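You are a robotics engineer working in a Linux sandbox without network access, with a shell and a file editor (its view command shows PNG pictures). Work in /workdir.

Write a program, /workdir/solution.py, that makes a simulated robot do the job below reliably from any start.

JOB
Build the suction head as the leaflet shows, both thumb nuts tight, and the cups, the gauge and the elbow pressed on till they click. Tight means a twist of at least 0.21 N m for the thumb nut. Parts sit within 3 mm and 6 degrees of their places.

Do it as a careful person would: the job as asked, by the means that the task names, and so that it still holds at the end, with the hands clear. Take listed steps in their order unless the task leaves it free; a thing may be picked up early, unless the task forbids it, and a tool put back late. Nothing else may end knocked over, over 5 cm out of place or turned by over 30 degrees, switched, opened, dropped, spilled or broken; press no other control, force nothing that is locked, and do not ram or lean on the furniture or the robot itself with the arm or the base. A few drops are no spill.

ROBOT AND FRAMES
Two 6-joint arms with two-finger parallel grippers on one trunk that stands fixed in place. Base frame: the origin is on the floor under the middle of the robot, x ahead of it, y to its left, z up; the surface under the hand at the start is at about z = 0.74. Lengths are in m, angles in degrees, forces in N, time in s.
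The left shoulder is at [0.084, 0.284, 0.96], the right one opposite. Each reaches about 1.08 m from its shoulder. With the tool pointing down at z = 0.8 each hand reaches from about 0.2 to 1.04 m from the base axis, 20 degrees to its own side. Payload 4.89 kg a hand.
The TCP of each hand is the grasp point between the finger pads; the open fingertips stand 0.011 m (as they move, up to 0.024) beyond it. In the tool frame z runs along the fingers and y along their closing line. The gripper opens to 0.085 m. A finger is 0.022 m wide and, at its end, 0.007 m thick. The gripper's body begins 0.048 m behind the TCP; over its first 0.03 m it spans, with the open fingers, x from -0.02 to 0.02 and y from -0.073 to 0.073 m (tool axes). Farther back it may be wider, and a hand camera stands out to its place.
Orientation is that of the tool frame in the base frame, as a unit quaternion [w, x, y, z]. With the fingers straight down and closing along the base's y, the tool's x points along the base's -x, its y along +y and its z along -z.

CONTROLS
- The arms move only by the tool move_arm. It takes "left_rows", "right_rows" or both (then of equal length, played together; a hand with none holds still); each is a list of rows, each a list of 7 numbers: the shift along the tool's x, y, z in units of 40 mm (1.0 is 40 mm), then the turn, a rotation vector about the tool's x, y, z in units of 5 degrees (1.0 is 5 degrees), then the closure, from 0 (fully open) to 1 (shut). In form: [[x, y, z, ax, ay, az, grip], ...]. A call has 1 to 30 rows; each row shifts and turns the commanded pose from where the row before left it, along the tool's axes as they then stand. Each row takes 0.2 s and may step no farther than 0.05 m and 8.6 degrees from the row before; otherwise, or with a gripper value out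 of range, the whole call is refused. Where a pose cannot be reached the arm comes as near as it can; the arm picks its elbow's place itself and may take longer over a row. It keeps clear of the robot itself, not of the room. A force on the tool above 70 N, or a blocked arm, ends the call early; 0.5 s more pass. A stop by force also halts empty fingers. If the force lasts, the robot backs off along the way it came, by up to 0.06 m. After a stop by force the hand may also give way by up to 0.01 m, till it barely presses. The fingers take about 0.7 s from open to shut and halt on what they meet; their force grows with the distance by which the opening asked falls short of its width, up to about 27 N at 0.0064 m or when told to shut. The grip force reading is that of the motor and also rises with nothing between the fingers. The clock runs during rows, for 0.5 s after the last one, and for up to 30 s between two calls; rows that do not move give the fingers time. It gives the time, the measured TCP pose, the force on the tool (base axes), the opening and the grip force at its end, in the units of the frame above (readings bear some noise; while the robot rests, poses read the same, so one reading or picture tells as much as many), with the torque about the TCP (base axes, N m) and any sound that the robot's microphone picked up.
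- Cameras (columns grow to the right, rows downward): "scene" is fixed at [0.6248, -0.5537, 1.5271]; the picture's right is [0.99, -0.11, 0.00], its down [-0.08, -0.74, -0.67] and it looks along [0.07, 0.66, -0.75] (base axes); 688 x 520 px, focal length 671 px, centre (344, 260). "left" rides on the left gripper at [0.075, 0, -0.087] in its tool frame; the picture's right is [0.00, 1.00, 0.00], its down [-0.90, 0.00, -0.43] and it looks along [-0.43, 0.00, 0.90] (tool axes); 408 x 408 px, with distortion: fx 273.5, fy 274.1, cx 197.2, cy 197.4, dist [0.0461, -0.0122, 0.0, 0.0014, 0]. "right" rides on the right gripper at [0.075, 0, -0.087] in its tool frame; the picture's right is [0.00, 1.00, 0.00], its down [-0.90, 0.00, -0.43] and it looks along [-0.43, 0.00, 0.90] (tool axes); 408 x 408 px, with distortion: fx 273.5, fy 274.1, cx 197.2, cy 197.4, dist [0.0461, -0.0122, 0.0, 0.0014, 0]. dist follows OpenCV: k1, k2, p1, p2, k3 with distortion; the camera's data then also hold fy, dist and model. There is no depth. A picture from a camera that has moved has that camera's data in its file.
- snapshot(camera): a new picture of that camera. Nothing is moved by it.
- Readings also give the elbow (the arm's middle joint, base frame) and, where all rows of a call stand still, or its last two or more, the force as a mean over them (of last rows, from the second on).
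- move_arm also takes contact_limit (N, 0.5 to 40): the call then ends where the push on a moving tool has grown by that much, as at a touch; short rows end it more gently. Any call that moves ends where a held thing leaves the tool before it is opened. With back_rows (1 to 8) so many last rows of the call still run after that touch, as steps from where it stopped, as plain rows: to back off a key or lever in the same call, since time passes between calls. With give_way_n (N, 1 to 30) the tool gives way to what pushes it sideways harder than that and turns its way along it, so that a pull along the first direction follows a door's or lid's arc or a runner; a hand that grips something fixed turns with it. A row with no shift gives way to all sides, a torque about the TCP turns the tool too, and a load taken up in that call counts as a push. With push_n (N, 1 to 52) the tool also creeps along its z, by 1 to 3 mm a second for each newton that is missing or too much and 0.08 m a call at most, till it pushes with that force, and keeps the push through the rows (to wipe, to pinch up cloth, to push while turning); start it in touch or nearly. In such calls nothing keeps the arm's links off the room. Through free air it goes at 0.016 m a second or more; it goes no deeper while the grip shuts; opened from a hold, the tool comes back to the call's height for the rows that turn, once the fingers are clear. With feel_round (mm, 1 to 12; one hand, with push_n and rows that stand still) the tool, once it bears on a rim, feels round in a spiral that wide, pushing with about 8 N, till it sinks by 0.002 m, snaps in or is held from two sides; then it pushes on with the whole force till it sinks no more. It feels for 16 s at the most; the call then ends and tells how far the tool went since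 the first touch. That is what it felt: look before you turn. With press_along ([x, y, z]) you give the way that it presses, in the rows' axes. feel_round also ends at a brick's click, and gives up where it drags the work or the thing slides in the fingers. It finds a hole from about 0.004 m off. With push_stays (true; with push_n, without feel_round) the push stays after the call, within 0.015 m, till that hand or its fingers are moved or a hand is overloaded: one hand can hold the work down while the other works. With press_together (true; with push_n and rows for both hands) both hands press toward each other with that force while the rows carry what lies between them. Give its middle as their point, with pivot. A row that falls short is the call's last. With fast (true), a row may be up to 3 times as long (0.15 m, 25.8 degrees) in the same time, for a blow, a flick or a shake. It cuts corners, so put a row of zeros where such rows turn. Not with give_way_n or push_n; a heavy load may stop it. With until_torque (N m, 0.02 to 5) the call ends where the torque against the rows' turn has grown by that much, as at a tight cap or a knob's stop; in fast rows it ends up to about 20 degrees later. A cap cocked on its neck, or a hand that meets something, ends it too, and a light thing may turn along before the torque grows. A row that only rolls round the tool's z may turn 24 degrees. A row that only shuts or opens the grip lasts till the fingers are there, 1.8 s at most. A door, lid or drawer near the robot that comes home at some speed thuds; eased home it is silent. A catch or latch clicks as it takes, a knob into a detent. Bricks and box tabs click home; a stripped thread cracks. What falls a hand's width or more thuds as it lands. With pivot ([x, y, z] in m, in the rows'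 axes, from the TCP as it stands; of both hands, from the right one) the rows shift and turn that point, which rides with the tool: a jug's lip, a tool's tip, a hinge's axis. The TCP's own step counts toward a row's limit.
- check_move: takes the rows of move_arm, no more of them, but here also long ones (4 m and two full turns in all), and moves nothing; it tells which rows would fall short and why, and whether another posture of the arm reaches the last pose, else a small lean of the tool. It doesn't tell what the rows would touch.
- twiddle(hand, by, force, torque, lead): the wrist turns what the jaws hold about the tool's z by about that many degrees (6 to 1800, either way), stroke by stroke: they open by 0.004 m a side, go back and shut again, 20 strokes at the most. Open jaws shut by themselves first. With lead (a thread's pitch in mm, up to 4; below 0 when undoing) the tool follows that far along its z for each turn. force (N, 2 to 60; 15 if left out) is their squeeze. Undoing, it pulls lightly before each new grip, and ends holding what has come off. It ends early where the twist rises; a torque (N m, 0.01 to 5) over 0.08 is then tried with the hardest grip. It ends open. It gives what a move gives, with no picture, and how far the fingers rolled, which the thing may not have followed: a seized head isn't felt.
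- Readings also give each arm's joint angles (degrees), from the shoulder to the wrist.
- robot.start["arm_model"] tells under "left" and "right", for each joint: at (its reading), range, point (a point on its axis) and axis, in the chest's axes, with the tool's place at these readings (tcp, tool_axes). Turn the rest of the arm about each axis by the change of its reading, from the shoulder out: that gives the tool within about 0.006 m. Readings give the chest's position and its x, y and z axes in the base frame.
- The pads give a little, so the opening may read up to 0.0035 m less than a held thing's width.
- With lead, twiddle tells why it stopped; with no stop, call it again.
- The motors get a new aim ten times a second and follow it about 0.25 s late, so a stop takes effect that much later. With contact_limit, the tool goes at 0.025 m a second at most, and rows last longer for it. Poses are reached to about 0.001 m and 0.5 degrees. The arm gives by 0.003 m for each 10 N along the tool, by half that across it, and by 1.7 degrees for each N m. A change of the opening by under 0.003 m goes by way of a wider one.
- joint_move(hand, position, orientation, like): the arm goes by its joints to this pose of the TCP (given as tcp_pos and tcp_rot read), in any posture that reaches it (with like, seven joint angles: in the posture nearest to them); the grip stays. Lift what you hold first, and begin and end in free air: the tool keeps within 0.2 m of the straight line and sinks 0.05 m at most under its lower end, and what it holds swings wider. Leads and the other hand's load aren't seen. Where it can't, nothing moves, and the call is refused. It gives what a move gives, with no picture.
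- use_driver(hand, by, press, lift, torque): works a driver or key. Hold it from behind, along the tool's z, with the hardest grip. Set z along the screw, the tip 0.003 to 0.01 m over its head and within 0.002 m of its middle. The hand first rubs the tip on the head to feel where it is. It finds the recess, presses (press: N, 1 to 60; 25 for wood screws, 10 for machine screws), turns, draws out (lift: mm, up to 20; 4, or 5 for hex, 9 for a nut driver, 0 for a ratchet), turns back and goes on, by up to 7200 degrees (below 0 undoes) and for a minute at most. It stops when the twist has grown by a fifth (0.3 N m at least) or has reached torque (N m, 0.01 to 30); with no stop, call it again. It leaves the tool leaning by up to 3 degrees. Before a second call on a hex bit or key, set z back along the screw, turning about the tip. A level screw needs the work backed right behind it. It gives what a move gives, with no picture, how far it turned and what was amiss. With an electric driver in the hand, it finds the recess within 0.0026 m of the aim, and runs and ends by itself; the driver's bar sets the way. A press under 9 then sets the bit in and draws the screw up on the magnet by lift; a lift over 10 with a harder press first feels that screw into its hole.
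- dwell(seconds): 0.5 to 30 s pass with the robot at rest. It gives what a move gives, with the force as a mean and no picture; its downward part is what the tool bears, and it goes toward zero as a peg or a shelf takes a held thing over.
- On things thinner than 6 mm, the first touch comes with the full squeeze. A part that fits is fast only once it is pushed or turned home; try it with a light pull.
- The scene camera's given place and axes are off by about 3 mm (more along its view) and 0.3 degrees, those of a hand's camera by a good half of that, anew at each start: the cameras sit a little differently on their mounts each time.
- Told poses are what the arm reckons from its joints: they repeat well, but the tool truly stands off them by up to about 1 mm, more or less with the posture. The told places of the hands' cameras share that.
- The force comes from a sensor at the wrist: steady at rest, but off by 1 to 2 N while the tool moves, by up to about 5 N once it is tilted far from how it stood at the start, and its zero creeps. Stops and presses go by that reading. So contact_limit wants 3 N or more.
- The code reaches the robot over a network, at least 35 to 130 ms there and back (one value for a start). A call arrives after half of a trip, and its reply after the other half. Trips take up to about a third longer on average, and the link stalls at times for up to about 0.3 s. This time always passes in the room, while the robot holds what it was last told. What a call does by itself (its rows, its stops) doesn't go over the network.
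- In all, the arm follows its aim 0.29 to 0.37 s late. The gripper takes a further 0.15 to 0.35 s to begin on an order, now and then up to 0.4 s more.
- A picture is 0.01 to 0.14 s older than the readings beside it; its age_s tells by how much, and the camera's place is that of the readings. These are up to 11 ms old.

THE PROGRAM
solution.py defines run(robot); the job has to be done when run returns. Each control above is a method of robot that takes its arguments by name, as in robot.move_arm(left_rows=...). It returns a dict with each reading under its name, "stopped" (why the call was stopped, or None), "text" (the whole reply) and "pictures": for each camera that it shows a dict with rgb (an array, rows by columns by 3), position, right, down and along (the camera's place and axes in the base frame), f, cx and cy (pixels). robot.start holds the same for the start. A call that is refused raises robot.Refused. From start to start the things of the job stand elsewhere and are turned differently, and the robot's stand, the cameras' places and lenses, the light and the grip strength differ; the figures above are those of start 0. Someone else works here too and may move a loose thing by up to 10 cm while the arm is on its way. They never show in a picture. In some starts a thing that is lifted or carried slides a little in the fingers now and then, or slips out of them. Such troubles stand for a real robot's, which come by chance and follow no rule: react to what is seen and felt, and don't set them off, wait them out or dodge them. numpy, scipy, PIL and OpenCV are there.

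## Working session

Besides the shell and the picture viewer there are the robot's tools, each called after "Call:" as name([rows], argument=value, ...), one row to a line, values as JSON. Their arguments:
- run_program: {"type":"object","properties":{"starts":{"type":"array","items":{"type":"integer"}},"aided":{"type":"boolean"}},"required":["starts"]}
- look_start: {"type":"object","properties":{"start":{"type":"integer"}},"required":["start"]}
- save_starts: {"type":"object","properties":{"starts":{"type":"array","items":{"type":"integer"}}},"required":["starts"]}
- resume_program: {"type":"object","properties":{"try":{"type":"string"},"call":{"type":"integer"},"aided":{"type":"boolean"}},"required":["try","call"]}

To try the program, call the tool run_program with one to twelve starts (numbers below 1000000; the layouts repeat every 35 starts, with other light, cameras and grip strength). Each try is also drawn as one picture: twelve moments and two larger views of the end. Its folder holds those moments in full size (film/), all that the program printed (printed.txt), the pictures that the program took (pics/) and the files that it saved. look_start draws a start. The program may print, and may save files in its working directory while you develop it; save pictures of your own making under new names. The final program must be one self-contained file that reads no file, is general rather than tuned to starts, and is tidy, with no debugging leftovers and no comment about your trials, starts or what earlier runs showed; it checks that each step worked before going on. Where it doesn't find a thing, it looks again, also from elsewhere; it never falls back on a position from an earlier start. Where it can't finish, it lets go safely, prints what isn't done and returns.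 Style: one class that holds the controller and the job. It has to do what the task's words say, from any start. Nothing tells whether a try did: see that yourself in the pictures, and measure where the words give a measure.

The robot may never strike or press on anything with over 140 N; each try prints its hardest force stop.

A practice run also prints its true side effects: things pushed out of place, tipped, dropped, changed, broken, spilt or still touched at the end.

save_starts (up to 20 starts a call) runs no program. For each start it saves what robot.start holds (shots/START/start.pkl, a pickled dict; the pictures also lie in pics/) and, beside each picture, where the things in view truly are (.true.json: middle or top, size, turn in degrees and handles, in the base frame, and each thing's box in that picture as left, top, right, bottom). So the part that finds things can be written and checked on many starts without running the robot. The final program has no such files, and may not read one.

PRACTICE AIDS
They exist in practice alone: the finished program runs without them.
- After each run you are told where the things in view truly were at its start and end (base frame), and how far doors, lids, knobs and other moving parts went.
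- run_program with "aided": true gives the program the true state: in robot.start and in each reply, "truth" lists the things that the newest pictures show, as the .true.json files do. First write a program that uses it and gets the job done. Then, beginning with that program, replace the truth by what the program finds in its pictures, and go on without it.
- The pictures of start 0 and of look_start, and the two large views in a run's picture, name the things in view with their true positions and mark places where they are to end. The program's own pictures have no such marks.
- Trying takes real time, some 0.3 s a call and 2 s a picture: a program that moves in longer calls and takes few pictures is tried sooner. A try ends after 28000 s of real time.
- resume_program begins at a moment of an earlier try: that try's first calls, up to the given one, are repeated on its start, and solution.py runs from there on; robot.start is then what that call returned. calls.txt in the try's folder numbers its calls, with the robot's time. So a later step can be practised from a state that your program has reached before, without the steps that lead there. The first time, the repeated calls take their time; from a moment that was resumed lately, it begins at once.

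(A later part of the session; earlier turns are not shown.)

```bash
cd /workdir && cat src/10_geometry.py src/20_vision.py
```

```text
"""Builds the suction head of the leaflet with two arms and their cameras.

Every thing is known by its shape. It is found by colour, and its pose is then measured by
fitting the edges of that shape to pictures. A pose is a pair (position, rotation matrix).
"""
import itertools
import re
from functools import lru_cache
from types import SimpleNamespace as Record

import cv2
import numpy as np
from scipy.spatial import ConvexHull, cKDTree
from scipy.spatial.transform import Rotation

MM = 0.001
X, Y, Z = EYE = np.eye(3)
FINGERS_DOWN = np.diag([-1.0, 1.0, -1.0])
TABLE = 0.740


# ---------------------------------------------------------------- poses

def first(pair):
    return pair[0]


def unit(v):
    return v / np.maximum(np.linalg.norm(v, axis=-1, keepdims=True), 1e-12)


def length(v):
    return np.linalg.norm(v, axis=-1)


def turn(axis, degrees):
    return cv2.Rodrigues(unit(np.asarray(axis, float)) * np.radians(degrees))[0]


def turn_vector(rotation):
    return Rotation.from_matrix(rotation).as_rotvec(degrees=True)


def angle(a, b):
    return np.degrees(np.arccos(np.clip(unit(a) @ unit(b), -1, 1)))


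def heading(v):
    return np.degrees(np.arctan2(v[1], v[0]))


def wrap(degrees):
    return (degrees + 180) % 360 - 180


def turn_onto(a, b):
    """The least rotation that takes the direction a to b."""
    axis = np.cross(a, b)
    return turn(axis if length(axis) > 1e-9 else np.cross(a, X + 0.3 * Y), angle(a, b))


def chain(a, b):
    return a[0] + a[1] @ b[0], a[1] @ b[1]


def inverse(pose):
    return -pose[1].T @ pose[0], pose[1].T


def carry(pose, points):
    return np.asarray(points) @ pose[1].T + pose[0]


def shifted(pose, by):
    return pose[0] + by, pose[1]


# ---------------------------------------------------------------- shapes (sizes in mm)

def ring(radius, z, at=(0, 0), sides=32):
    a = np.arange(sides) * 2 * np.pi / sides
    return np.c_[at[0] + radius * np.cos(a), at[1] + radius * np.sin(a), np.full(sides, z)]


def cone(r0, z0, r1, z1, at=(0, 0), sides=32):
    return np.r_[ring(r0, z0, at, sides), ring(r1, z1, at, sides)]


def rod(radius, z0, z1, at=(0, 0), sides=32):
    return cone(radius, z0, radius, z1, at, sides)


def block(xs, ys, zs):
    return np.array(list(itertools.product(xs, ys, zs)), float)


def bore(radius, z, at=(0, 0), facing=1):
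    return ring(radius, z, at, 20), facing * Z


def shape(bodies, bores=(), spacing=1.5):
    """A union of convex bodies, with points along each line that can show as an edge."""
    edges, planes, cloud = [], [], []
    for corners in bodies:
        hull = ConvexHull(corners)
        planes.append(np.unique(hull.equations.round(6), axis=0) * [1, 1, 1, MM])
        for face, (ids, others) in enumerate(zip(hull.simplices, hull.neighbors)):
            for k, other in enumerate(others):
                n1, n2 = hull.equations[[face, other], :3]
                if other > face and n1 @ n2 < 0.9999:
                    a, b = corners[np.delete(ids, k)]
                    count = max(1, round(length(b - a) / spacing))
                    edges += [(a + (b - a) * (i + 0.5) / count, unit(b - a), n1, n2)
                              for i in range(count)]
            a, b, c = corners[ids]
            count = int(max(length(b - a), length(c - a)) / 3) + 1
            i, j = np.triu_indices(count + 1)
            cloud.append(a + (np.outer(i, b - a) + np.outer(count - j, c - a)) / count)
    for points, normal in bores:
        along = unit(np.roll(points, -1, 0) - np.roll(points, 1, 0))
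        edges += [(p, t, normal, normal) for p, t in zip(points, along)]
    points, along, n1, n2 = np.array(edges).transpose(1, 0, 2)
    cloud = np.concatenate(cloud)
    cloud = cloud[np.argsort(-length(cloud - cloud.mean(0)))]
    cloud = cloud[np.unique((cloud / (2 * spacing + 1)).round(), axis=0, return_index=True)[1]]
    corners = np.concatenate(bodies) * MM
    return Record(bodies=[b * MM for b in bodies], planes=planes, cloud=cloud * MM, corners=corners,
                  middle=(corners.min(0) + corners.max(0)) / 2, points=points * MM, along=along,
                  n1=n1, n2=n2, crease=~np.isclose((n1 * n2).sum(1), 0.95, atol=0.0499))


STEM_HOLES = [(x, 22) for x in (-66, -22, 22, 66)]
POSTS = [(-116, 22), (116, 22)]
GAUGE_PORT, AIR_PORT = (-44, -22), (44, -22)
RACK_HOLES = [(x, y) for x in (-60, 0) for y in (-30, 30)]
SPARE_HOLES = [(65, -30), (65, 30)]
PEGS = [(x, y) for x in (-72, -24, 24, 72) for y in (2, 52)] + [(-40, -53), (40, -53)]

SHAPES = {
    "manifold": shape([block((-132, 132), (-42, 42), (0, 20))]
                      + [rod(6.5, 20, 49.5, at) for at in POSTS]
                      + [rod(4, 49.5, 69, at) for at in POSTS],
                      [bore(5.2, 20, at) for at in STEM_HOLES]
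                      + [bore(4.15, 20, at) for at in (GAUGE_PORT, AIR_PORT)], 3),
    "rack": shape([block((-95, 95), (-60, 60), (0, 18))],
                  [bore(4.5, 18, at) for at in SPARE_HOLES]
                  + [bore(5.5, 18, at) for at in RACK_HOLES], 3),
    "plate": shape([block((-98, 98), (-81, 81), (0, 8))] + [rod(2, 8, 12, at) for at in PEGS], [], 3),
    "rest": shape([block((x - 6, x + 6), (-22, 22), (0, 14)) for x in (-78, 78)]
                  + [block((-78, 78), (-6, 6), (0, 4))], [], 3),
    "leaflet": shape([np.r_[block((-212, 212), (0, 160), (0, 3)), block((-212, 212), [135], [267])]], [], 5),
    "bar": shape([block((-128, 128), (-12, 12), (0, 6))],
                 [bore(4.5, 6, (x, 0)) for x, _ in STEM_HOLES + POSTS], 2.5),
    "stem": shape([np.r_[ring(4, 0), rod(5, 1, 12)], rod(8, 12, 18), rod(4, 18, 63),
                   np.r_[rod(3, 63, 73), ring(2, 74)]], [bore(1.3, 74)]),
    "sleeve": shape([rod(8, 0, 24)], [bore(4.4, 24), bore(4.4, 0, facing=-1)]),
    "nut": shape([rod(8, 0, 4), rod(13.7, 4, 15)], [bore(4.2, 15), bore(4.8, 0, facing=-1)]),
    "cup": shape([rod(7, 0, 9), cone(7, 9, 12.3, 12.5), cone(12.3, 12.5, 8.5, 16.8),
                  cone(8.5, 16.8, 14.1, 23.9)], [bore(4.4, 0, facing=-1)]),
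    "gauge": shape([rod(4, 0.5, 12), rod(6.5, 12, 22),
                    np.r_[rod(20, 22.5, 38.7), ring(19.85, 39.2), ring(19.55, 39.6), ring(19, 40)]],
                   [bore(1.7, 40)]),
    "elbow": shape([rod(4, 0.5, 12), rod(7.2, 12, 17.2, sides=6),
                    block((-7.1, 7.1), (-7.1, 7.1), (17.2, 34.5)),
                    rod(6.5, 7.1, 18, (27, 0))[:, ::-1], rod(6.9, 18, 21.1, (27, 0))[:, ::-1]],
                   [(ring(3.8, 21.1, (27, 0), 20)[:, ::-1], X)]),
}

# tilts: how it can lie. The rest are mm above its foot: where it is thickest, the band on which
# the fingers bear, how low a fingertip should and may come, and how far it slides to its seat.
PARTS = {kind: Record(tilts=tilts, thickest=thickest, band=band, tip=tip, lowest=lowest, slide=slide,
                      spigot=kind in ("stem", "gauge", "elbow"))
         for kind, tilts, thickest, band, tip, lowest, slide in [
             ("stem", (0, 95), 15, (26, 63), 44, 19.5, 12),
             ("sleeve", (0, 90), 12, (0, 24), 8, 2, 56),
             ("bar", (0,), 3, (0, 6), -4, -12, 32),
             ("nut", (0, 22, 45, 90, 180), 9, (4, 15), 4.5, 2, 13),
             ("cup", (0, 67, 81, 180), 15, (20, 24), 9, 4, 10),
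             ("gauge", (0, 54, 90, 180), 31, (23, 39), 22, 15, 12),
             ("elbow", (0, 48, -90, 180), 25, (17, 34), 19, 14.5, 12)]}
BELLOWS = (11, 14), 24.6  # the band and the width by which a cup is taken from behind

# The leaflet, step by step: each part and its pose in the manifold's frame.
LEAFLET = [(kind, (np.array([x, y, z]) * MM, turn(Z, yaw)))
           for kind, places, z, yaw in [
               ("stem", STEM_HOLES, 8, 0), ("sleeve", STEM_HOLES, 26, 0), ("bar", [(0, 22)], 50, 0),
               ("nut", POSTS, 56, 0), ("cup", STEM_HOLES, 72, 0), ("gauge", [GAUGE_PORT], 8, 0),
               ("elbow", [AIR_PORT], 8, -90)]
           for x, y in places]
CLICKING = ("cup", "gauge", "elbow")
FASTENED = CLICKING + ("nut",)


def thing_at(kind, pose):
    return Record(kind=kind, model=SHAPES[kind], pose=pose, seat=None, merit=1)


def middle_of(thing):
    return carry(thing.pose, thing.model.middle)


def fingertip(gap):
    """How far the fingertips stand beyond the TCP at this opening."""
    return np.sqrt(0.0572 ** 2 - (gap / 2 - 0.0055) ** 2) - 0.0330


def hand_blocks(gap):
    """Fingers, links, body, camera and wrist as boxes in the tool frame: (low, high) in mm."""
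    half, tip = gap / 2 / MM, fingertip(gap) / MM
    side = [((-11, half, tip - 38), (11, half + 7.5, tip)),
            ((-8, half + 7, tip - 38), (8, half + 14, tip - 6)),
            ((-14, half, tip - 58), (14, half + 32, tip - 37)),
            ((-20, half, -95), (20, (half + 100) / 2, -46)),
            ((-20, 0, -95), (20, 72, -62))]
    both = [box for a, b in side for box in ((a, b), ((a[0], -b[1], a[2]), (b[0], -a[1], b[2])))]
    middle = [((-31, -40, -100), (31, 40, -68)), ((-40, -40, -300), (40, 40, -93)),
              ((-57, -20, -120), (-30, 20, -78)), ((38, -18, -125), (97, 18, -82))]
    return np.array(both + middle, float)


@lru_cache(maxsize=None)
def hand_shape(gap_mm):
    return shape([block(*zip(*b)) for b in hand_blocks(gap_mm * MM)[:10]], spacing=20)


# ---------------------------------------------------------------- measuring in pictures

BOARDS = ["plate", "rack", "manifold", "bar"]


def make_view(picture):
    u, _, vt = np.linalg.svd(np.array([picture[k] for k in ("right", "down", "along")], float).T)
    lens = np.array([[picture["f"], 0, picture["cx"]],
                     [0, picture.get("fy", picture["f"]), picture["cy"]], [0, 0, 1.0]])
    rgb = np.asarray(picture["rgb"], np.float32)
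    dist = np.array(picture.get("dist", np.zeros(5)), float)
    pixels = np.mgrid[:rgb.shape[1], :rgb.shape[0]].T.reshape(-1, 1, 2).astype(np.float32)
    flat = cv2.undistortPoints(pixels, lens, dist).reshape(*rgb.shape[:2], 2)
    return Record(rgb=rgb, eye=np.array(picture["position"], float), axes=u @ vt, lens=lens, dist=dist,
                  rays=unit(np.dstack([flat, np.ones(rgb.shape[:2], np.float32)])),
                  depth=np.full(rgb.shape[:2], 9, np.float32), ground=np.ones(rgb.shape[:2], np.uint8))


def project(view, points):
    local = (np.asarray(points) - view.eye) @ view.axes
    x, y = np.moveaxis(np.clip(local[..., :2] / np.maximum(local[..., 2:], 1e-3), -1.6, 1.6), -1, 0)
    k1, k2, p1, p2, k3 = view.dist
    r2 = x * x + y * y
    near = np.minimum(r2, 1.5)
    gain = 1 + near * (k1 + near * (k2 + near * k3))
    bent = np.stack([x * gain + 2 * p1 * x * y + p2 * (r2 + 2 * x * x),
                     y * gain + 2 * p2 * x * y + p1 * (r2 + 2 * y * y)], -1)
    return bent * view.lens.diagonal()[:2] + view.lens[:2, 2]


def sample(image, pixels):
    pixels = np.asarray(pixels, np.float32)
    return cv2.remap(image, pixels[..., 0], pixels[..., 1], cv2.INTER_LINEAR,
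                     borderMode=cv2.BORDER_REPLICATE)


def lookup(image, pixels):
    """The image at the nearest pixels, and zero along and beyond its border."""
    height, width = image.shape
    u, v = np.moveaxis(np.round(pixels).astype(int), -1, 0)
    inside = (u > 2) & (v > 2) & (u < width - 3) & (v < height - 3)
    return inside * image[v.clip(0, height - 1), u.clip(0, width - 1)]


def in_sight(view, points):
    return length(points - view.eye) < lookup(view.depth, project(view, points)) + 6 * MM


def silhouette(view, model, pose):
    mask = np.zeros(view.depth.shape, np.uint8)
    for body in model.bodies:
        outline = cv2.convexHull((project(view, carry(pose, body)) * 16).astype(np.int32))
        cv2.fillConvexPoly(mask, outline, 1, cv2.LINE_8, 4)
    return mask


def disc(radius):
    return cv2.getStructuringElement(cv2.MORPH_ELLIPSE, (2 * radius + 1,) * 2)


def knowing(view, things):
    """The view with these things drawn into its maps.

    depth tells how far one sees at each pixel. ground is 1 where that should be the table, a
    number of its own on the top of each board, and 0 on the rest of what is known.
    """
    depth, ground = np.full_like(view.depth, 9), np.zeros_like(view.ground)
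    for thing in things:
        eye = carry(inverse(thing.pose), view.eye)
        for body, planes in zip(thing.model.bodies, thing.model.planes):
            pixels = project(view, carry(thing.pose, body)).astype(int)
            margin = 2 + np.ptp(pixels, axis=0).max() // 4
            (u0, v0), (u1, v1) = np.maximum([pixels.min(0) - margin, pixels.max(0) + margin], 0)
            window = np.s_[v0:v1, u0:u1] if margin < 80 else np.s_[:, :]
            normals = (planes[:, :3] @ thing.pose[1].T @ view.axes).astype(np.float32)
            rate = np.tensordot(normals, view.rays[window], (1, 2)) + np.float32(1e-12)
            cut = -(planes[:, :3] @ eye + planes[:, 3]).astype(np.float32)[:, None, None] / rate
            enter, leave = np.where(rate < 0, cut, 0).max(0), np.where(rate > 0, cut, 9).min(0)
            hit = (enter < leave) & (enter < depth[window])
            depth[window][hit], ground[window][hit] = enter[hit], 0
            if thing.kind in BOARDS and body is thing.model.bodies[0]:
                ground[window][hit & (enter == cut[planes[:, 2].argmax()])] = 2 + BOARDS.index(thing.kind)
    depth = cv2.erode(depth, disc(3))
    ground = np.where(depth < view.depth + 6 * MM, cv2.erode(ground, disc(2)), view.ground)
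    return Record(**{**vars(view), "depth": np.minimum(depth, view.depth),
                     "ground": np.where(depth < 9, ground, view.ground)})


def visible_edges(view, model, pose):
    """Points of the shape that show as edges: in its frame, in the picture, and their normals."""
    to_eye = carry(inverse(pose), view.eye) - model.points
    front1, front2 = (to_eye * model.n1).sum(1) > 0, (to_eye * model.n2).sum(1) > 0
    ids = np.flatnonzero((front1 != front2) | (model.crease & front1))
    for planes in model.planes:
        outside = model.points[ids] @ planes[:, :3].T + planes[:, 3] + 0.04 * MM
        rate = to_eye[ids] @ planes[:, :3].T + 1e-12
        cut = -outside / rate
        enter, leave = np.where(rate < 0, cut, 0).max(1), np.where(rate > 0, cut, 1).min(1)
        ids = ids[enter >= leave]
    ids = ids[in_sight(view, carry(pose, model.points[ids]))]
    pixels = project(view, carry(pose, model.points[ids]))
    step = project(view, carry(pose, model.points[ids] + 0.1 * MM * model.along[ids])) - pixels
    return model.points[ids], pixels, unit(step[:, ::-1] * [1, -1])


def nearest_edges(view, pixels, normals, reach):
    """How far along each normal the picture has an edge (pixels), and how clear it is (0..1)."""
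    steps = np.arange(-round(2 * reach) - 2, round(2 * reach) + 3) / 2
    line = pixels[:, None] + steps[:, None] * normals[:, None]
    aside = normals[:, None, ::-1] * [1, -1]
    profile = sum(sample(view.rgb, line + k * aside) for k in (-0.8, 0, 0.8)) / 3
    slope = length(profile[:, 2:] - profile[:, :-2])
    before, here, after = slope[:, :-2], slope[:, 1:-1], slope[:, 2:]
    clear = here ** 2 / (here ** 2 + (4 + 0.06 * profile[:, 2:-2].mean(2)) ** 2)
    worth = clear * here ** 0.3 * np.exp(-(steps[2:-2] / reach) ** 2)
    worth[(here < before) | (here < after)] = 0
    best = np.arange(len(pixels)), worth.argmax(1)
    bend = np.minimum(before[best] - 2 * here[best] + after[best], -1e-6)
    offset = steps[2:-2][best[1]] + np.clip(0.25 * (before[best] - after[best]) / bend, -0.5, 0.5)
    return offset, clear[best] * (worth[best] > 0)


def edge_terms(view, model, pose, reach):
    """Each edge point: where it is, pixels across the edge for a metre's shift, miss, weight."""
    local, pixels, normals = visible_edges(view, model, pose)
    if len(local) < 4:
        return np.zeros((0, 3)), np.zeros((0, 3)), np.zeros(0), np.zeros(0)
    points = carry(pose, local)
    moved = project(view, points[:, None] + 1e-5 * EYE) - pixels[:, None]
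    miss, clear = nearest_edges(view, pixels, normals, reach)
    weight = clear / (1 + (miss / (0.35 * reach)) ** 2) ** 1.5
    return points, (moved * normals[:, None]).sum(2) / 1e-5, miss, weight


def freedoms(shifts=(), turns=()):
    return np.array([[*v, 0, 0, 0] for v in shifts] + [[0, 0, 0, *v] for v in turns], float).T


ANY_WAY = freedoms(EYE, EYE)
LEVEL = freedoms(EYE, [Z])
SLIDING = freedoms([X, Y], [Z])


def fit_pose(model, pose, views, ways=ANY_WAY, reaches=(6, 5, 4, 3, 2.5, 2, 1.5, 1.5)):
    """Moves the pose in the given ways till the shape's edges lie on those of the pictures."""
    size = length(np.ptp(model.corners, axis=0)) / 2
    damping = ways.T @ np.diag([1, 1, 1] + [size ** 2] * 3) @ ways * 5e5
    for reach in reaches:
        middle = carry(pose, model.middle)
        points, gain, miss, weight = map(np.concatenate, zip(
            *(edge_terms(view, model, pose, reach) for view in views)))
        slopes = np.c_[gain, np.cross(points - middle, gain)] @ ways
        step = ways @ np.linalg.solve(slopes.T * weight @ slopes + damping, slopes.T @ (weight * miss))
        rotation = cv2.Rodrigues(step[3:])[0]
        pose = middle + step[:3] + rotation @ (pose[0] - middle), rotation @ pose[1]
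    return pose


def support(model, pose, views):
    """The share of the shape's edges that the pictures show at this pose."""
    weights = np.concatenate([edge_terms(view, model, pose, 3)[3] for view in views])
    return weights.sum() / (len(weights) + 5)


def fit_mount(model, pose, views):
    """Shift and turn of a hand camera (tool frame) with which all views of a thing on the table agree."""
    apparent = [fit_pose(model, slide_search(model, pose, [view], 12 * MM)[1], [view], LEVEL) for view in views]
    rough = np.linalg.lstsq(np.concatenate([np.c_[-view.tool[1], X, Y] for view in views]),
                            np.concatenate([seen[0] - pose[0] for seen in apparent]), rcond=0.05)[0]
    mount, pose = np.r_[rough[:3], 0, 0, 0], shifted(pose, np.r_[rough[3:], 0])
    prior = np.diag([0, 0, 1e14, 0] + [1 / 0.002 ** 2] * 3 + [1 / 0.004 ** 2] * 3) * 5
    for reach in (6, 5, 4, 3, 2.5, 2, 1.5, 1.5):
        normal, right = prior + 1e-3 * np.eye(10), -prior @ np.r_[np.zeros(4), mount]
        for view in (remounted(view, mount) for view in views):
            points, gain, miss, weight = edge_terms(view, model, pose, reach)
            slopes = np.c_[gain, np.cross(points - pose[0], gain)[:, 2], -gain @ view.tool[1],
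                           -np.cross(points - view.eye, gain) @ view.tool[1]]
            normal = normal + slopes.T * weight @ slopes
            right = right + slopes.T @ (weight * miss)
        step = np.linalg.solve(normal, right)
        pose = pose[0] + step[:3], turn(Z, np.degrees(step[3])) @ pose[1]
        mount += step[4:]
    return mount, pose


def remounted(view, mount):
    axes = view.tool[1]
    return Record(**{**vars(view), "eye": view.eye + axes @ mount[:3],
                     "axes": cv2.Rodrigues(axes @ mount[3:])[0] @ view.axes})
```

```bash
cd /workdir && cat src/30_finding.py src/40_arms.py
```

```text
# ---------------------------------------------------------------- finding things

def colours(view):
    """Which pixels have the colour of the table, and of each kind of thing."""
    r, g, b = np.moveaxis(view.rgb + 5, -1, 0)
    green = (g > 1.22 * r) & (g > b)
    lit = np.median(g[green]) if green.any() else 128
    orange = (r > 1.45 * g) & (r > 1.8 * b)
    brass = (r > 1.35 * b) & (g > 1.2 * b) & (r > 0.9 * g) & (r < 1.7 * g)
    blue = (b > 1.25 * g) & (b > 1.5 * r)
    dark = (np.maximum(r, g) < 0.6 * lit) & ~orange & ~blue
    pale = (r > 0.35 * lit) & (g < 1.5 * r) & (r < 1.6 * b)
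    return {"table": green, "cup": orange, "stem": brass, "bar": blue, "sleeve": pale,
            "nut": dark | (pale & (g < 1.05 * lit)), "gauge": pale | dark, "elbow": pale | blue}


def grid(middle, half_x, half_y, step):
    x, y = np.mgrid[-half_x:half_x + step / 2:step, -half_y:half_y + step / 2:step]
    return np.dstack([x, y, 0 * x]) + middle


def ground_height(things, points):
    """The height of the table, or of the board that lies there, under each point."""
    heights = np.full(np.shape(points)[:-1], TABLE)
    for board in (thing for thing in things if thing.kind in BOARDS):
        corner = board.model.bodies[0].max(0)
        over = (abs(carry(inverse(board.pose), points)) < corner)[..., :2].all(-1)
        heights = np.where(over, np.maximum(heights, board.pose[0][2] + corner[2]), heights)
    return heights


def slide_search(model, pose, views, radius, step=2 * MM):
    """The level shift of the pose at which its edges meet the most contrast: (merit, pose)."""
    shifts = grid(np.zeros(3), radius, radius, step).reshape(-1, 3)
    middle, merit, count = carry(pose, model.middle), np.zeros(len(shifts)), 10
    for view in views:
        _, pixels, normals = visible_edges(view, model, pose)
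        if len(pixels):
            some = np.s_[::len(pixels) // 60 + 1]
            at = pixels[some] + (project(view, middle + shifts) - project(view, middle))[:, None]
            across = normals[some] * max(1.2, 0.6 * step * view.lens[0, 0] / length(middle - view.eye))
            a, b = sample(view.rgb, at + across), sample(view.rgb, at - across)
            contrast = ((a - b) ** 2).sum(2)
            merit += (contrast / (contrast + (12 + 0.04 * (a + b).sum(2)) ** 2)).sum(1)
            count += at.shape[1]
    return merit.max() / count, shifted(pose, shifts[merit.argmax()])


def mostly(views, masks, points, least=1):
    """Whether each point falls on the mask in most of the views that tell, and whether any does."""
    pixels = [project(view, points) for view in views]
    seen = np.array([lookup(view.ground, at) > 0 for view, at in zip(views, pixels)])
    hits = np.array([lookup(mask, at) for mask, at in zip(masks, pixels)])
    return (hits & seen).sum(0) >= np.maximum(least, 0.7 * seen.sum(0)), seen.any(0)


def find_table(views):
    """The edges of the table as rows (outward normal, offset)."""
    cells = grid((0.8, 0, TABLE), 0.46, 0.8, 4 * MM)
    green, _ = mostly(views, [view.colours["table"] for view in views], cells)
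    labels = cv2.connectedComponents(cv2.medianBlur(np.uint8(green), 5))[1]
    largest = labels == 1 + np.bincount(labels.ravel())[1:].argmax()
    return ConvexHull(cells[largest][:, :2]).equations


def from_edge(table, points):
    return -(np.asarray(points)[..., :2] @ table[:, :2].T + table[:, 2]).max(-1)


def outline_guess(kind, views):
    """Where on the table a patch of the size of this large thing has bare table round it."""
    step, body = 4 * MM, SHAPES[kind].bodies[0]
    cells = grid((0.8, 0, TABLE + min(body[:, 2].max(), 16 * MM) / 2), 0.46, 0.76, step)
    filled, seen = mostly(views, [~view.colours["table"] for view in views], cells)
    filled, bare = np.float32(filled), np.float32(seen & ~filled)
    low, high, yaws = body.min(0)[:2], body.max(0)[:2], range(0, 180, 3)
    outer_low, outer_high = low - 12 * MM, high + 12 * MM
    if kind == "leaflet":
        high[1] = outer_high[1] = 60 * MM
        yaws = range(-135, -44, 3)
    best, patch = (-1, None), grid(np.zeros(3), 0.24, 0.24, step)
    for yaw in yaws:
        local = (patch @ turn(Z, yaw))[..., :2]
        inside = ((local > low) & (local < high)).all(2)
        border = ((local > outer_low) & (local < outer_high)).all(2) & ~inside
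        match = (cv2.filter2D(filled, -1, inside / inside.sum(), borderType=cv2.BORDER_CONSTANT) ** 2
                 * cv2.filter2D(bare, -1, border / border.sum(), borderType=cv2.BORDER_CONSTANT))
        if match.max() > best[0]:
            x, y, _ = cells.reshape(-1, 3)[match.argmax()]
            best = match.max(), (np.array([x, y, TABLE]), turn(Z, yaw))
    return best[1] if best[0] > 0.3 else None


def nearest_views(views, point, count):
    showing = [view for view in views if in_sight(view, point + 10 * MM * np.r_[EYE, -EYE[:2]]).sum() > 1]
    return sorted(showing, key=lambda view: length(view.eye - point))[:count]


def find_large(kind, views):
    """The pose of the manifold, the rack, the plate or the leaflet, or None."""
    guess, model = outline_guess(kind, views), SHAPES[kind]
    if guess is None:
        return None
    views, found = nearest_views(views, guess[0], 6), []
    for flip in (0,) if kind == "leaflet" else (0, 180):
        tries = [slide_search(model, (guess[0], turn(Z, flip + yaw) @ guess[1]), views, 8 * MM)
                 for yaw in np.arange(-4.5, 5, 1.5)]
        pose = fit_pose(model, max(tries, key=first)[1], views, SLIDING)
        merit = support(model, pose, views)
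        if kind == "rack":
            collars = carry(pose, [(x * MM, y * MM, 23 * MM) for x, y in RACK_HOLES])
            merit += np.mean([lookup(view.colours["stem"], project(view, collars)) for view in views])
        found.append((merit, pose))
    return max(found, key=first)[1]


def settle_bar(pose, views):
    """The bar's pose near this one: level, unless the pictures clearly say otherwise."""
    model = SHAPES["bar"]
    free = fit_pose(model, fit_pose(model, pose, views), views)
    level = fit_pose(model, (free[0], turn(Z, heading(free[1][:, 0]))), views, LEVEL)
    return level if support(model, level, views) > 0.88 * support(model, free, views) else free


def find_bar(views):
    """The pose of the bar, from the space that looks blue from all sides, or None."""
    layers = [grid((0.78, 0, TABLE + z * MM), 0.4, 0.7, 6 * MM) for z in range(3, 100, 7)]
    blue = np.concatenate([cells[mostly(views, [view.colours["bar"] for view in views], cells, 2)[0]]
                           for cells in layers])
    if len(blue) < 40:
        return None
    lines = [(a, unit(b - a)) for a, b in np.random.default_rng(0).choice(blue, (200, 2))]
    blue = max((blue[(length(np.cross(blue - a, way)) < 16 * MM) & (length(blue - a) < 0.2)]
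                for a, way in lines if way.any()), key=len)
    along = np.linalg.svd(blue - blue.mean(0), full_matrices=False)[2][0]
    along *= np.sign(along[1]) or 1
    middle = blue.mean(0) + along * np.percentile((blue - blue.mean(0)) @ along, (1, 99)).mean()
    axes = turn_onto(along * [1, 1, 0], along) @ turn(Z, heading(along))
    views = nearest_views(views, middle, 6)
    tries = [slide_search(SHAPES["bar"], (middle + z * MM * Z, axes @ turn(X, roll)), views, 8 * MM)
             for z in range(-11, 6, 4) for roll in range(-90, 90, 30)]
    return settle_bar(max(tries, key=first)[1], views)


def unexplained(view):
    """Pixels that differ from the table or the board that should show there; shadows do not."""
    odd = np.zeros(view.ground.shape, bool)
    for number in np.unique(view.ground[view.ground > 0]):
        region = view.ground == number
        plain = region & (view.colours["table"] if number == 1 else ~view.colours["cup"])
        for _ in range(2):
            weight = plain.astype(np.float32)
            usual = cv2.blur(view.rgb * weight[..., None], (91, 91)) / (
                cv2.blur(weight, (91, 91))[..., None] + 1e-4) + 1
            shade = (view.rgb * usual).sum(2) / (usual ** 2).sum(2)
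            shade = shade.clip(0.4, 1.25) if number == 1 else shade.clip(0.85, 1.02)
            differs = length(view.rgb - shade[..., None] * usual) > 0.17 * shade * length(usual) + 5
            plain = plain & ~differs
        odd |= region & differs
    odd = cv2.morphologyEx(np.uint8(odd), cv2.MORPH_CLOSE, disc(2))
    _, labels, sizes, _ = cv2.connectedComponentsWithStats(1 - odd, connectivity=4)
    return (odd > 0) | (sizes[labels, cv2.CC_STAT_AREA] < 400)


def resting_poses(kind, place, sunk):
    """Each way in which a part can lie with its thickest part over this place on the ground."""
    part, model = PARTS[kind], SHAPES[kind]
    attitudes = [turn(Y, tilt) for tilt in part.tilts]
    if kind == "elbow":
        attitudes += [turn(X, 90), turn(X, -90)]
    for attitude in attitudes:
        height = -(model.corners @ attitude[2]).min()
        if sunk and part.spigot and attitude[2, 2] > 0.99:
            height = -12 * MM
        for yaw in range(0, 360, 360 if kind != "elbow" and abs(attitude[2, 2]) > 0.99 else 20):
            axes = turn(Z, yaw) @ attitude
            yield place - axes[:, 2] * [1, 1, 0] * part.thickest * MM + height * Z, axes


def presence(kind, pose, views):
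    """How well edges and colour bear out this part in this pose, as far as it is in sight."""
    model, tinted = SHAPES[kind], []
    for view in views:
        nearer = length(carry(pose, model.middle) - view.eye) < view.depth + 10 * MM
        tinted += list(view.colours[kind][nearer & (silhouette(view, model, pose) > 0)])
    return support(model, pose, views) * min(1, 1.5 * np.sum(tinted) / (len(tinted) + 10))


def likeness(kind, pose, views):
    """How well edges, colour and the bare ground round it agree with this part in this pose."""
    model, counts = SHAPES[kind], np.array([0, 10, 0, 10.0])
    for view in views:
        mask = silhouette(view, model, pose)
        wide = round(1 / length(carry(pose, model.middle) - view.eye)) + 1
        open_ground, tinted = view.ground > 0, view.colours[kind]
        inside = open_ground & (mask > 0)
        rim = open_ground & (cv2.dilate(mask, disc(wide)) > cv2.dilate(mask, disc(2)))
        counts += [(tinted[inside] * (0.3 + 0.7 * view.odd[inside])).sum(),
                   0.8 * inside.sum() + 0.2 * mask.sum(), (tinted & view.odd)[rim].sum(), rim.sum()]
    return support(model, pose, views) * counts[0] / counts[1] * (1 - counts[2] / counts[3]) ** 2


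def identify(place, views, sunk):
    """The part, and its pose, that best explains what lies at this place: (likeness, thing)."""
    patch = np.concatenate([grid(place + z * Z, 4 * MM, 4 * MM, 2 * MM) for z in (7 * MM, 30 * MM)])
    guesses, found = [], [(0, None)]
    for kind in PARTS.keys() - {"bar"}:
        tinted, odd = np.sum([[lookup(mask & (view.ground > 0), project(view, patch)).sum()
                               for mask in (view.odd & view.colours[kind], view.odd)] for view in views], 0)
        if tinted > 0.25 * odd:
            tries = [slide_search(SHAPES[kind], pose, views[:3], 8 * MM)
                     for pose in resting_poses(kind, place, sunk)]
            tries.sort(key=first, reverse=True)
            guesses += [(kind, pose) for k, (_, pose) in enumerate(tries)
                        if k < 4 or (kind != "elbow" and abs(pose[1][2, 2]) > 0.99)]
    for kind, pose in guesses:
        pose = fit_pose(SHAPES[kind], pose, views, SLIDING, (4, 3, 2, 1.5))
        found.append((likeness(kind, pose, views), thing_at(kind, pose)))
    for _, thing in sorted(found[1:], key=first)[-4:]:
        pose = fit_pose(thing.model, thing.pose, views, ANY_WAY, (6, 6, 5, 5, 4, 4, 3, 3, 2, 2, 1.5))
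        raised = carry(pose, thing.model.middle)[2] - middle_of(thing)[2]
        if angle(pose[1][:, 2], thing.pose[1][:, 2]) < 5 and abs(raised) < 3 * MM:
            pose = fit_pose(thing.model, shifted(pose, -raised * Z), views, freedoms([X, Y], EYE))
        if -2 * MM < carry(pose, thing.model.corners)[:, 2].min() - TABLE < place[2] - TABLE + 6 * MM:
            found.append((0.88 * likeness(thing.kind, pose, views), thing_at(thing.kind, pose)))
    return max(found, key=first)


def overlaps(thing, others):
    """Whether a part would reach into other things, its spigot apart."""
    cloud = thing.model.cloud
    points = carry(thing.pose, cloud[cloud[:, 2] >= 12 * MM * PARTS[thing.kind].spigot])
    inside = [(carry(inverse(other.pose), points) @ planes[:, :3].T + planes[:, 3]).max(1) < -2 * MM
              for other in others for planes in other.model.planes]
    return np.any(inside, axis=0).mean() > 0.1


def beside(views, things):
    """The views with these things drawn in, and with what is left over marked as odd."""
    views = [knowing(view, things) for view in views]
    for view in views:
        view.odd = unexplained(view)
    return views


def find_parts(views, table, middle, half_x, half_y, things):
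    """The small parts in this area that are not yet among the things."""
    views = beside(views, things)
    odd, places, found = [view.odd for view in views], [], []
    cells = grid(middle, half_x + 0.04, half_y + 0.04, 2 * MM)
    cells[..., 2] = ground_height(things, cells)
    on_table = from_edge(table, cells) > -4 * MM
    wanted = on_table & (abs(cells - middle)[..., :2] < (half_x, half_y)).all(2)
    for height, least in ((7 * MM, 1.3), (23 * MM, 2.8)):
        filled, seen = mostly(views, odd, cells + height * Z)
        clutter = cv2.dilate(cv2.erode(np.uint8(filled | ~on_table), disc(18)), disc(19))
        size = cv2.distanceTransform(np.uint8(filled > clutter), cv2.DIST_L2, 5)
        size = (size + cv2.GaussianBlur(size, (0, 0), 1)) / 2
        peaks = wanted & (size >= least) & (size > cv2.dilate(size, disc(1)) - 0.5)
        places += [(s, p, height) for s, p in zip(size[peaks], cells[peaks])]
    tried = [np.zeros(3)]
    for _, place, height in sorted(places, key=first, reverse=True):
        if length(np.array(tried) - place).min() > 10 * MM and mostly(views, odd, place + height * Z)[0]:
            tried.append(place)
            near = nearest_views(views, place + 10 * MM * Z, 4)
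            merit, thing = identify(place, near, place[2] > TABLE + 15 * MM) if near else (0, None)
            if merit > 0.2 and not overlaps(thing, things + found):
                thing.merit = merit
                found.append(thing)
                views = [knowing(view, [thing]) for view in views]
    return found


# ---------------------------------------------------------------- the arms

SIDES = {"left": 1, "right": -1}
SHOULDERS = {hand: np.array([0.06, 0.42 * side, 0.96]) for hand, side in SIDES.items()}
UPPER_ARM, FOREARM, WRIST_ASIDE, WRIST_LINK, WRIST_TO_TCP = 0.425, 0.392, 0.134, 0.1, 0.242
LONGEST_SPAN, ROLL_LIMIT, WIDE_OPEN = 0.811, 165, 0.085
CAMERA = np.array([0.075, 0, -0.087])


def wrist_of(hand, position, pointing):
    """The wrist's middle, the direction of the link before it, and the normal of the arm's plane."""
    wrist = position - WRIST_TO_TCP * pointing
    x, y, _ = wrist - SHOULDERS[hand]
    swing = np.arctan2(y, x) + SIDES[hand] * np.arcsin(min(1, WRIST_ASIDE / np.hypot(x, y)))
    normal = np.array([-np.sin(swing), np.cos(swing), 0])
    return wrist, unit(np.cross(pointing, normal)), normal


def tool_pose(hand, position, pointing, roll):
    x = turn(pointing, roll) @ -wrist_of(hand, position, pointing)[1]
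    return position, np.array([x, np.cross(pointing, x), pointing]).T


def posture(hand, tool):
    """The reach to spare, the roll of the last joint, and points along wrist and forearm."""
    wrist, outward, normal = wrist_of(hand, tool[0], tool[1][:, 2])
    bend = wrist - WRIST_LINK * outward
    end = bend + SIDES[hand] * WRIST_ASIDE * normal
    span = length(end - SHOULDERS[hand])
    inward = (SHOULDERS[hand] - end) / span
    rise = np.arccos(min(1, (span ** 2 + FOREARM ** 2 - UPPER_ARM ** 2) / (2 * span * FOREARM)))
    to_elbow = turn(normal, np.degrees(rise)) @ inward
    return Record(spare=LONGEST_SPAN - span, roll=-heading(-outward @ tool[1]), inward=inward,
                  links=np.array([wrist, bend, (bend + end) / 2, end, end + 0.1 * to_elbow,
                                  end + 0.2 * to_elbow]))


def reaches(hand, tool, rise=0.0, margin=0.0):
    """Whether the hand gets to this pose and to the one so much above it."""
    low = posture(hand, tool)
    return abs(low.roll) < ROLL_LIMIT and margin < low.spare < 0.6 and (
        rise == 0 or posture(hand, shifted(tool, rise * Z)).spare > margin)


def in_reach(hand, tool):
    """The pose, drawn toward the shoulder if it lies beyond the arm's reach."""
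    arm = posture(hand, tool)
    return shifted(tool, max(0, -arm.spare) * arm.inward * [1.1, 1.1, 0])


def way_between(hand, start, goal, pace=1.0):
    """Poses, a row apart, from one pose to another with the last joint inside its range."""
    rolls = posture(hand, start).roll, posture(hand, goal).roll

    def pose_at(share):
        return in_reach(hand, tool_pose(hand, start[0] + share * (goal[0] - start[0]),
                                        unit(start[1][:, 2] + share * (goal[1][:, 2] - start[1][:, 2])),
                                        rolls[0] + share * (rolls[1] - rolls[0])))

    count = 1
    while count < 200:
        way = [pose_at(k / count) for k in range(1, count)] + [goal]
        excess = max(max(length(b[0] - a[0]) / 0.045, length(turn_vector(a[1].T @ b[1])) / 8)
                     for a, b in zip([start] + way, way)) / pace
        if excess < 1 and abs(rolls[1] - rolls[0]) < 20 * count:
            return way
        count = max(count + 1, int(count * excess))
    raise RuntimeError("the arm has no smooth way to its pose")


def obstacle_points(things):
    """Points on the things and in the space under them."""
    points = np.concatenate([carry(thing.pose, thing.model.cloud) for thing in things] + [np.zeros((1, 3))])
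    points = np.concatenate([points - k * 12 * MM * Z for k in range(5)])
    points = points[points[:, 2] > TABLE + MM]
    points = points[np.argsort(-points[:, 2])]
    cells = (points / [2 * MM, 2 * MM, 6 * MM]).round() @ [1e8, 1e4, 1]
    return points[np.unique(cells, return_index=True)[1]]


def clearance(hand, tool, gap, points, load=None):
    """The least room (at most 30 mm) that hand, load and arm leave to the table and the points."""
    boxes = hand_blocks(gap) * MM
    boxes[4:] += [[-2 * MM], [2 * MM]]
    if load is not None:
        boxes = np.r_[boxes, [[load.min(0), load.max(0)]]]
    lowest = (boxes * tool[1][2]).min(1).sum(1) + tool[0][2]
    if lowest.min() < TABLE + 0.9 * MM:
        return lowest.min() - TABLE - 0.9 * MM
    points = points[points[:, 2] > lowest.min() - 0.9 * MM]
    links = posture(hand, tool).links
    high = points[points[:, 2] > links[:, 2].min() - 0.1][::3]
    room = min(links[:, 2].min() - TABLE, length(high[:, None] - links).min(initial=1)) - 0.07
    local = carry(inverse(tool), points)
    local = local[((local > boxes[:, 0].min(0) - 0.03) & (local < boxes[:, 1].max(0) + 0.03)).all(1), None]
    return np.maximum(boxes[:, 0] - local, local - boxes[:, 1]).max(2).min(initial=min(room, 0.03))


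def viewpoint(hand, point, spot, roll, gap, points, load=None):
    """A free pose near this roll in which the point lies at the spot, or beyond it on its ray."""
    outward = unit((point - SHOULDERS[hand]) * [1, 1, 0])
    options = itertools.product((0, 10, 20, 30, 40, 50), range(-180, 180, 20), (1, 1.2, 1.45, 1.8, 2.3))
    for lean, spin, farther in sorted(options, key=lambda o: o[0] + 0.4 * abs(o[1]) + 70 * o[2]):
        pointing = turn(np.cross(outward, Z), lean) @ -Z
        axes = tool_pose(hand, point, pointing, roll + spin)[1]
        tool = point - axes @ (CAMERA + farther * (np.array(spot) - CAMERA)), axes
        if reaches(hand, tool) and clearance(hand, tool, gap, points, load) > 16 * MM:
            return tool
    return None
```

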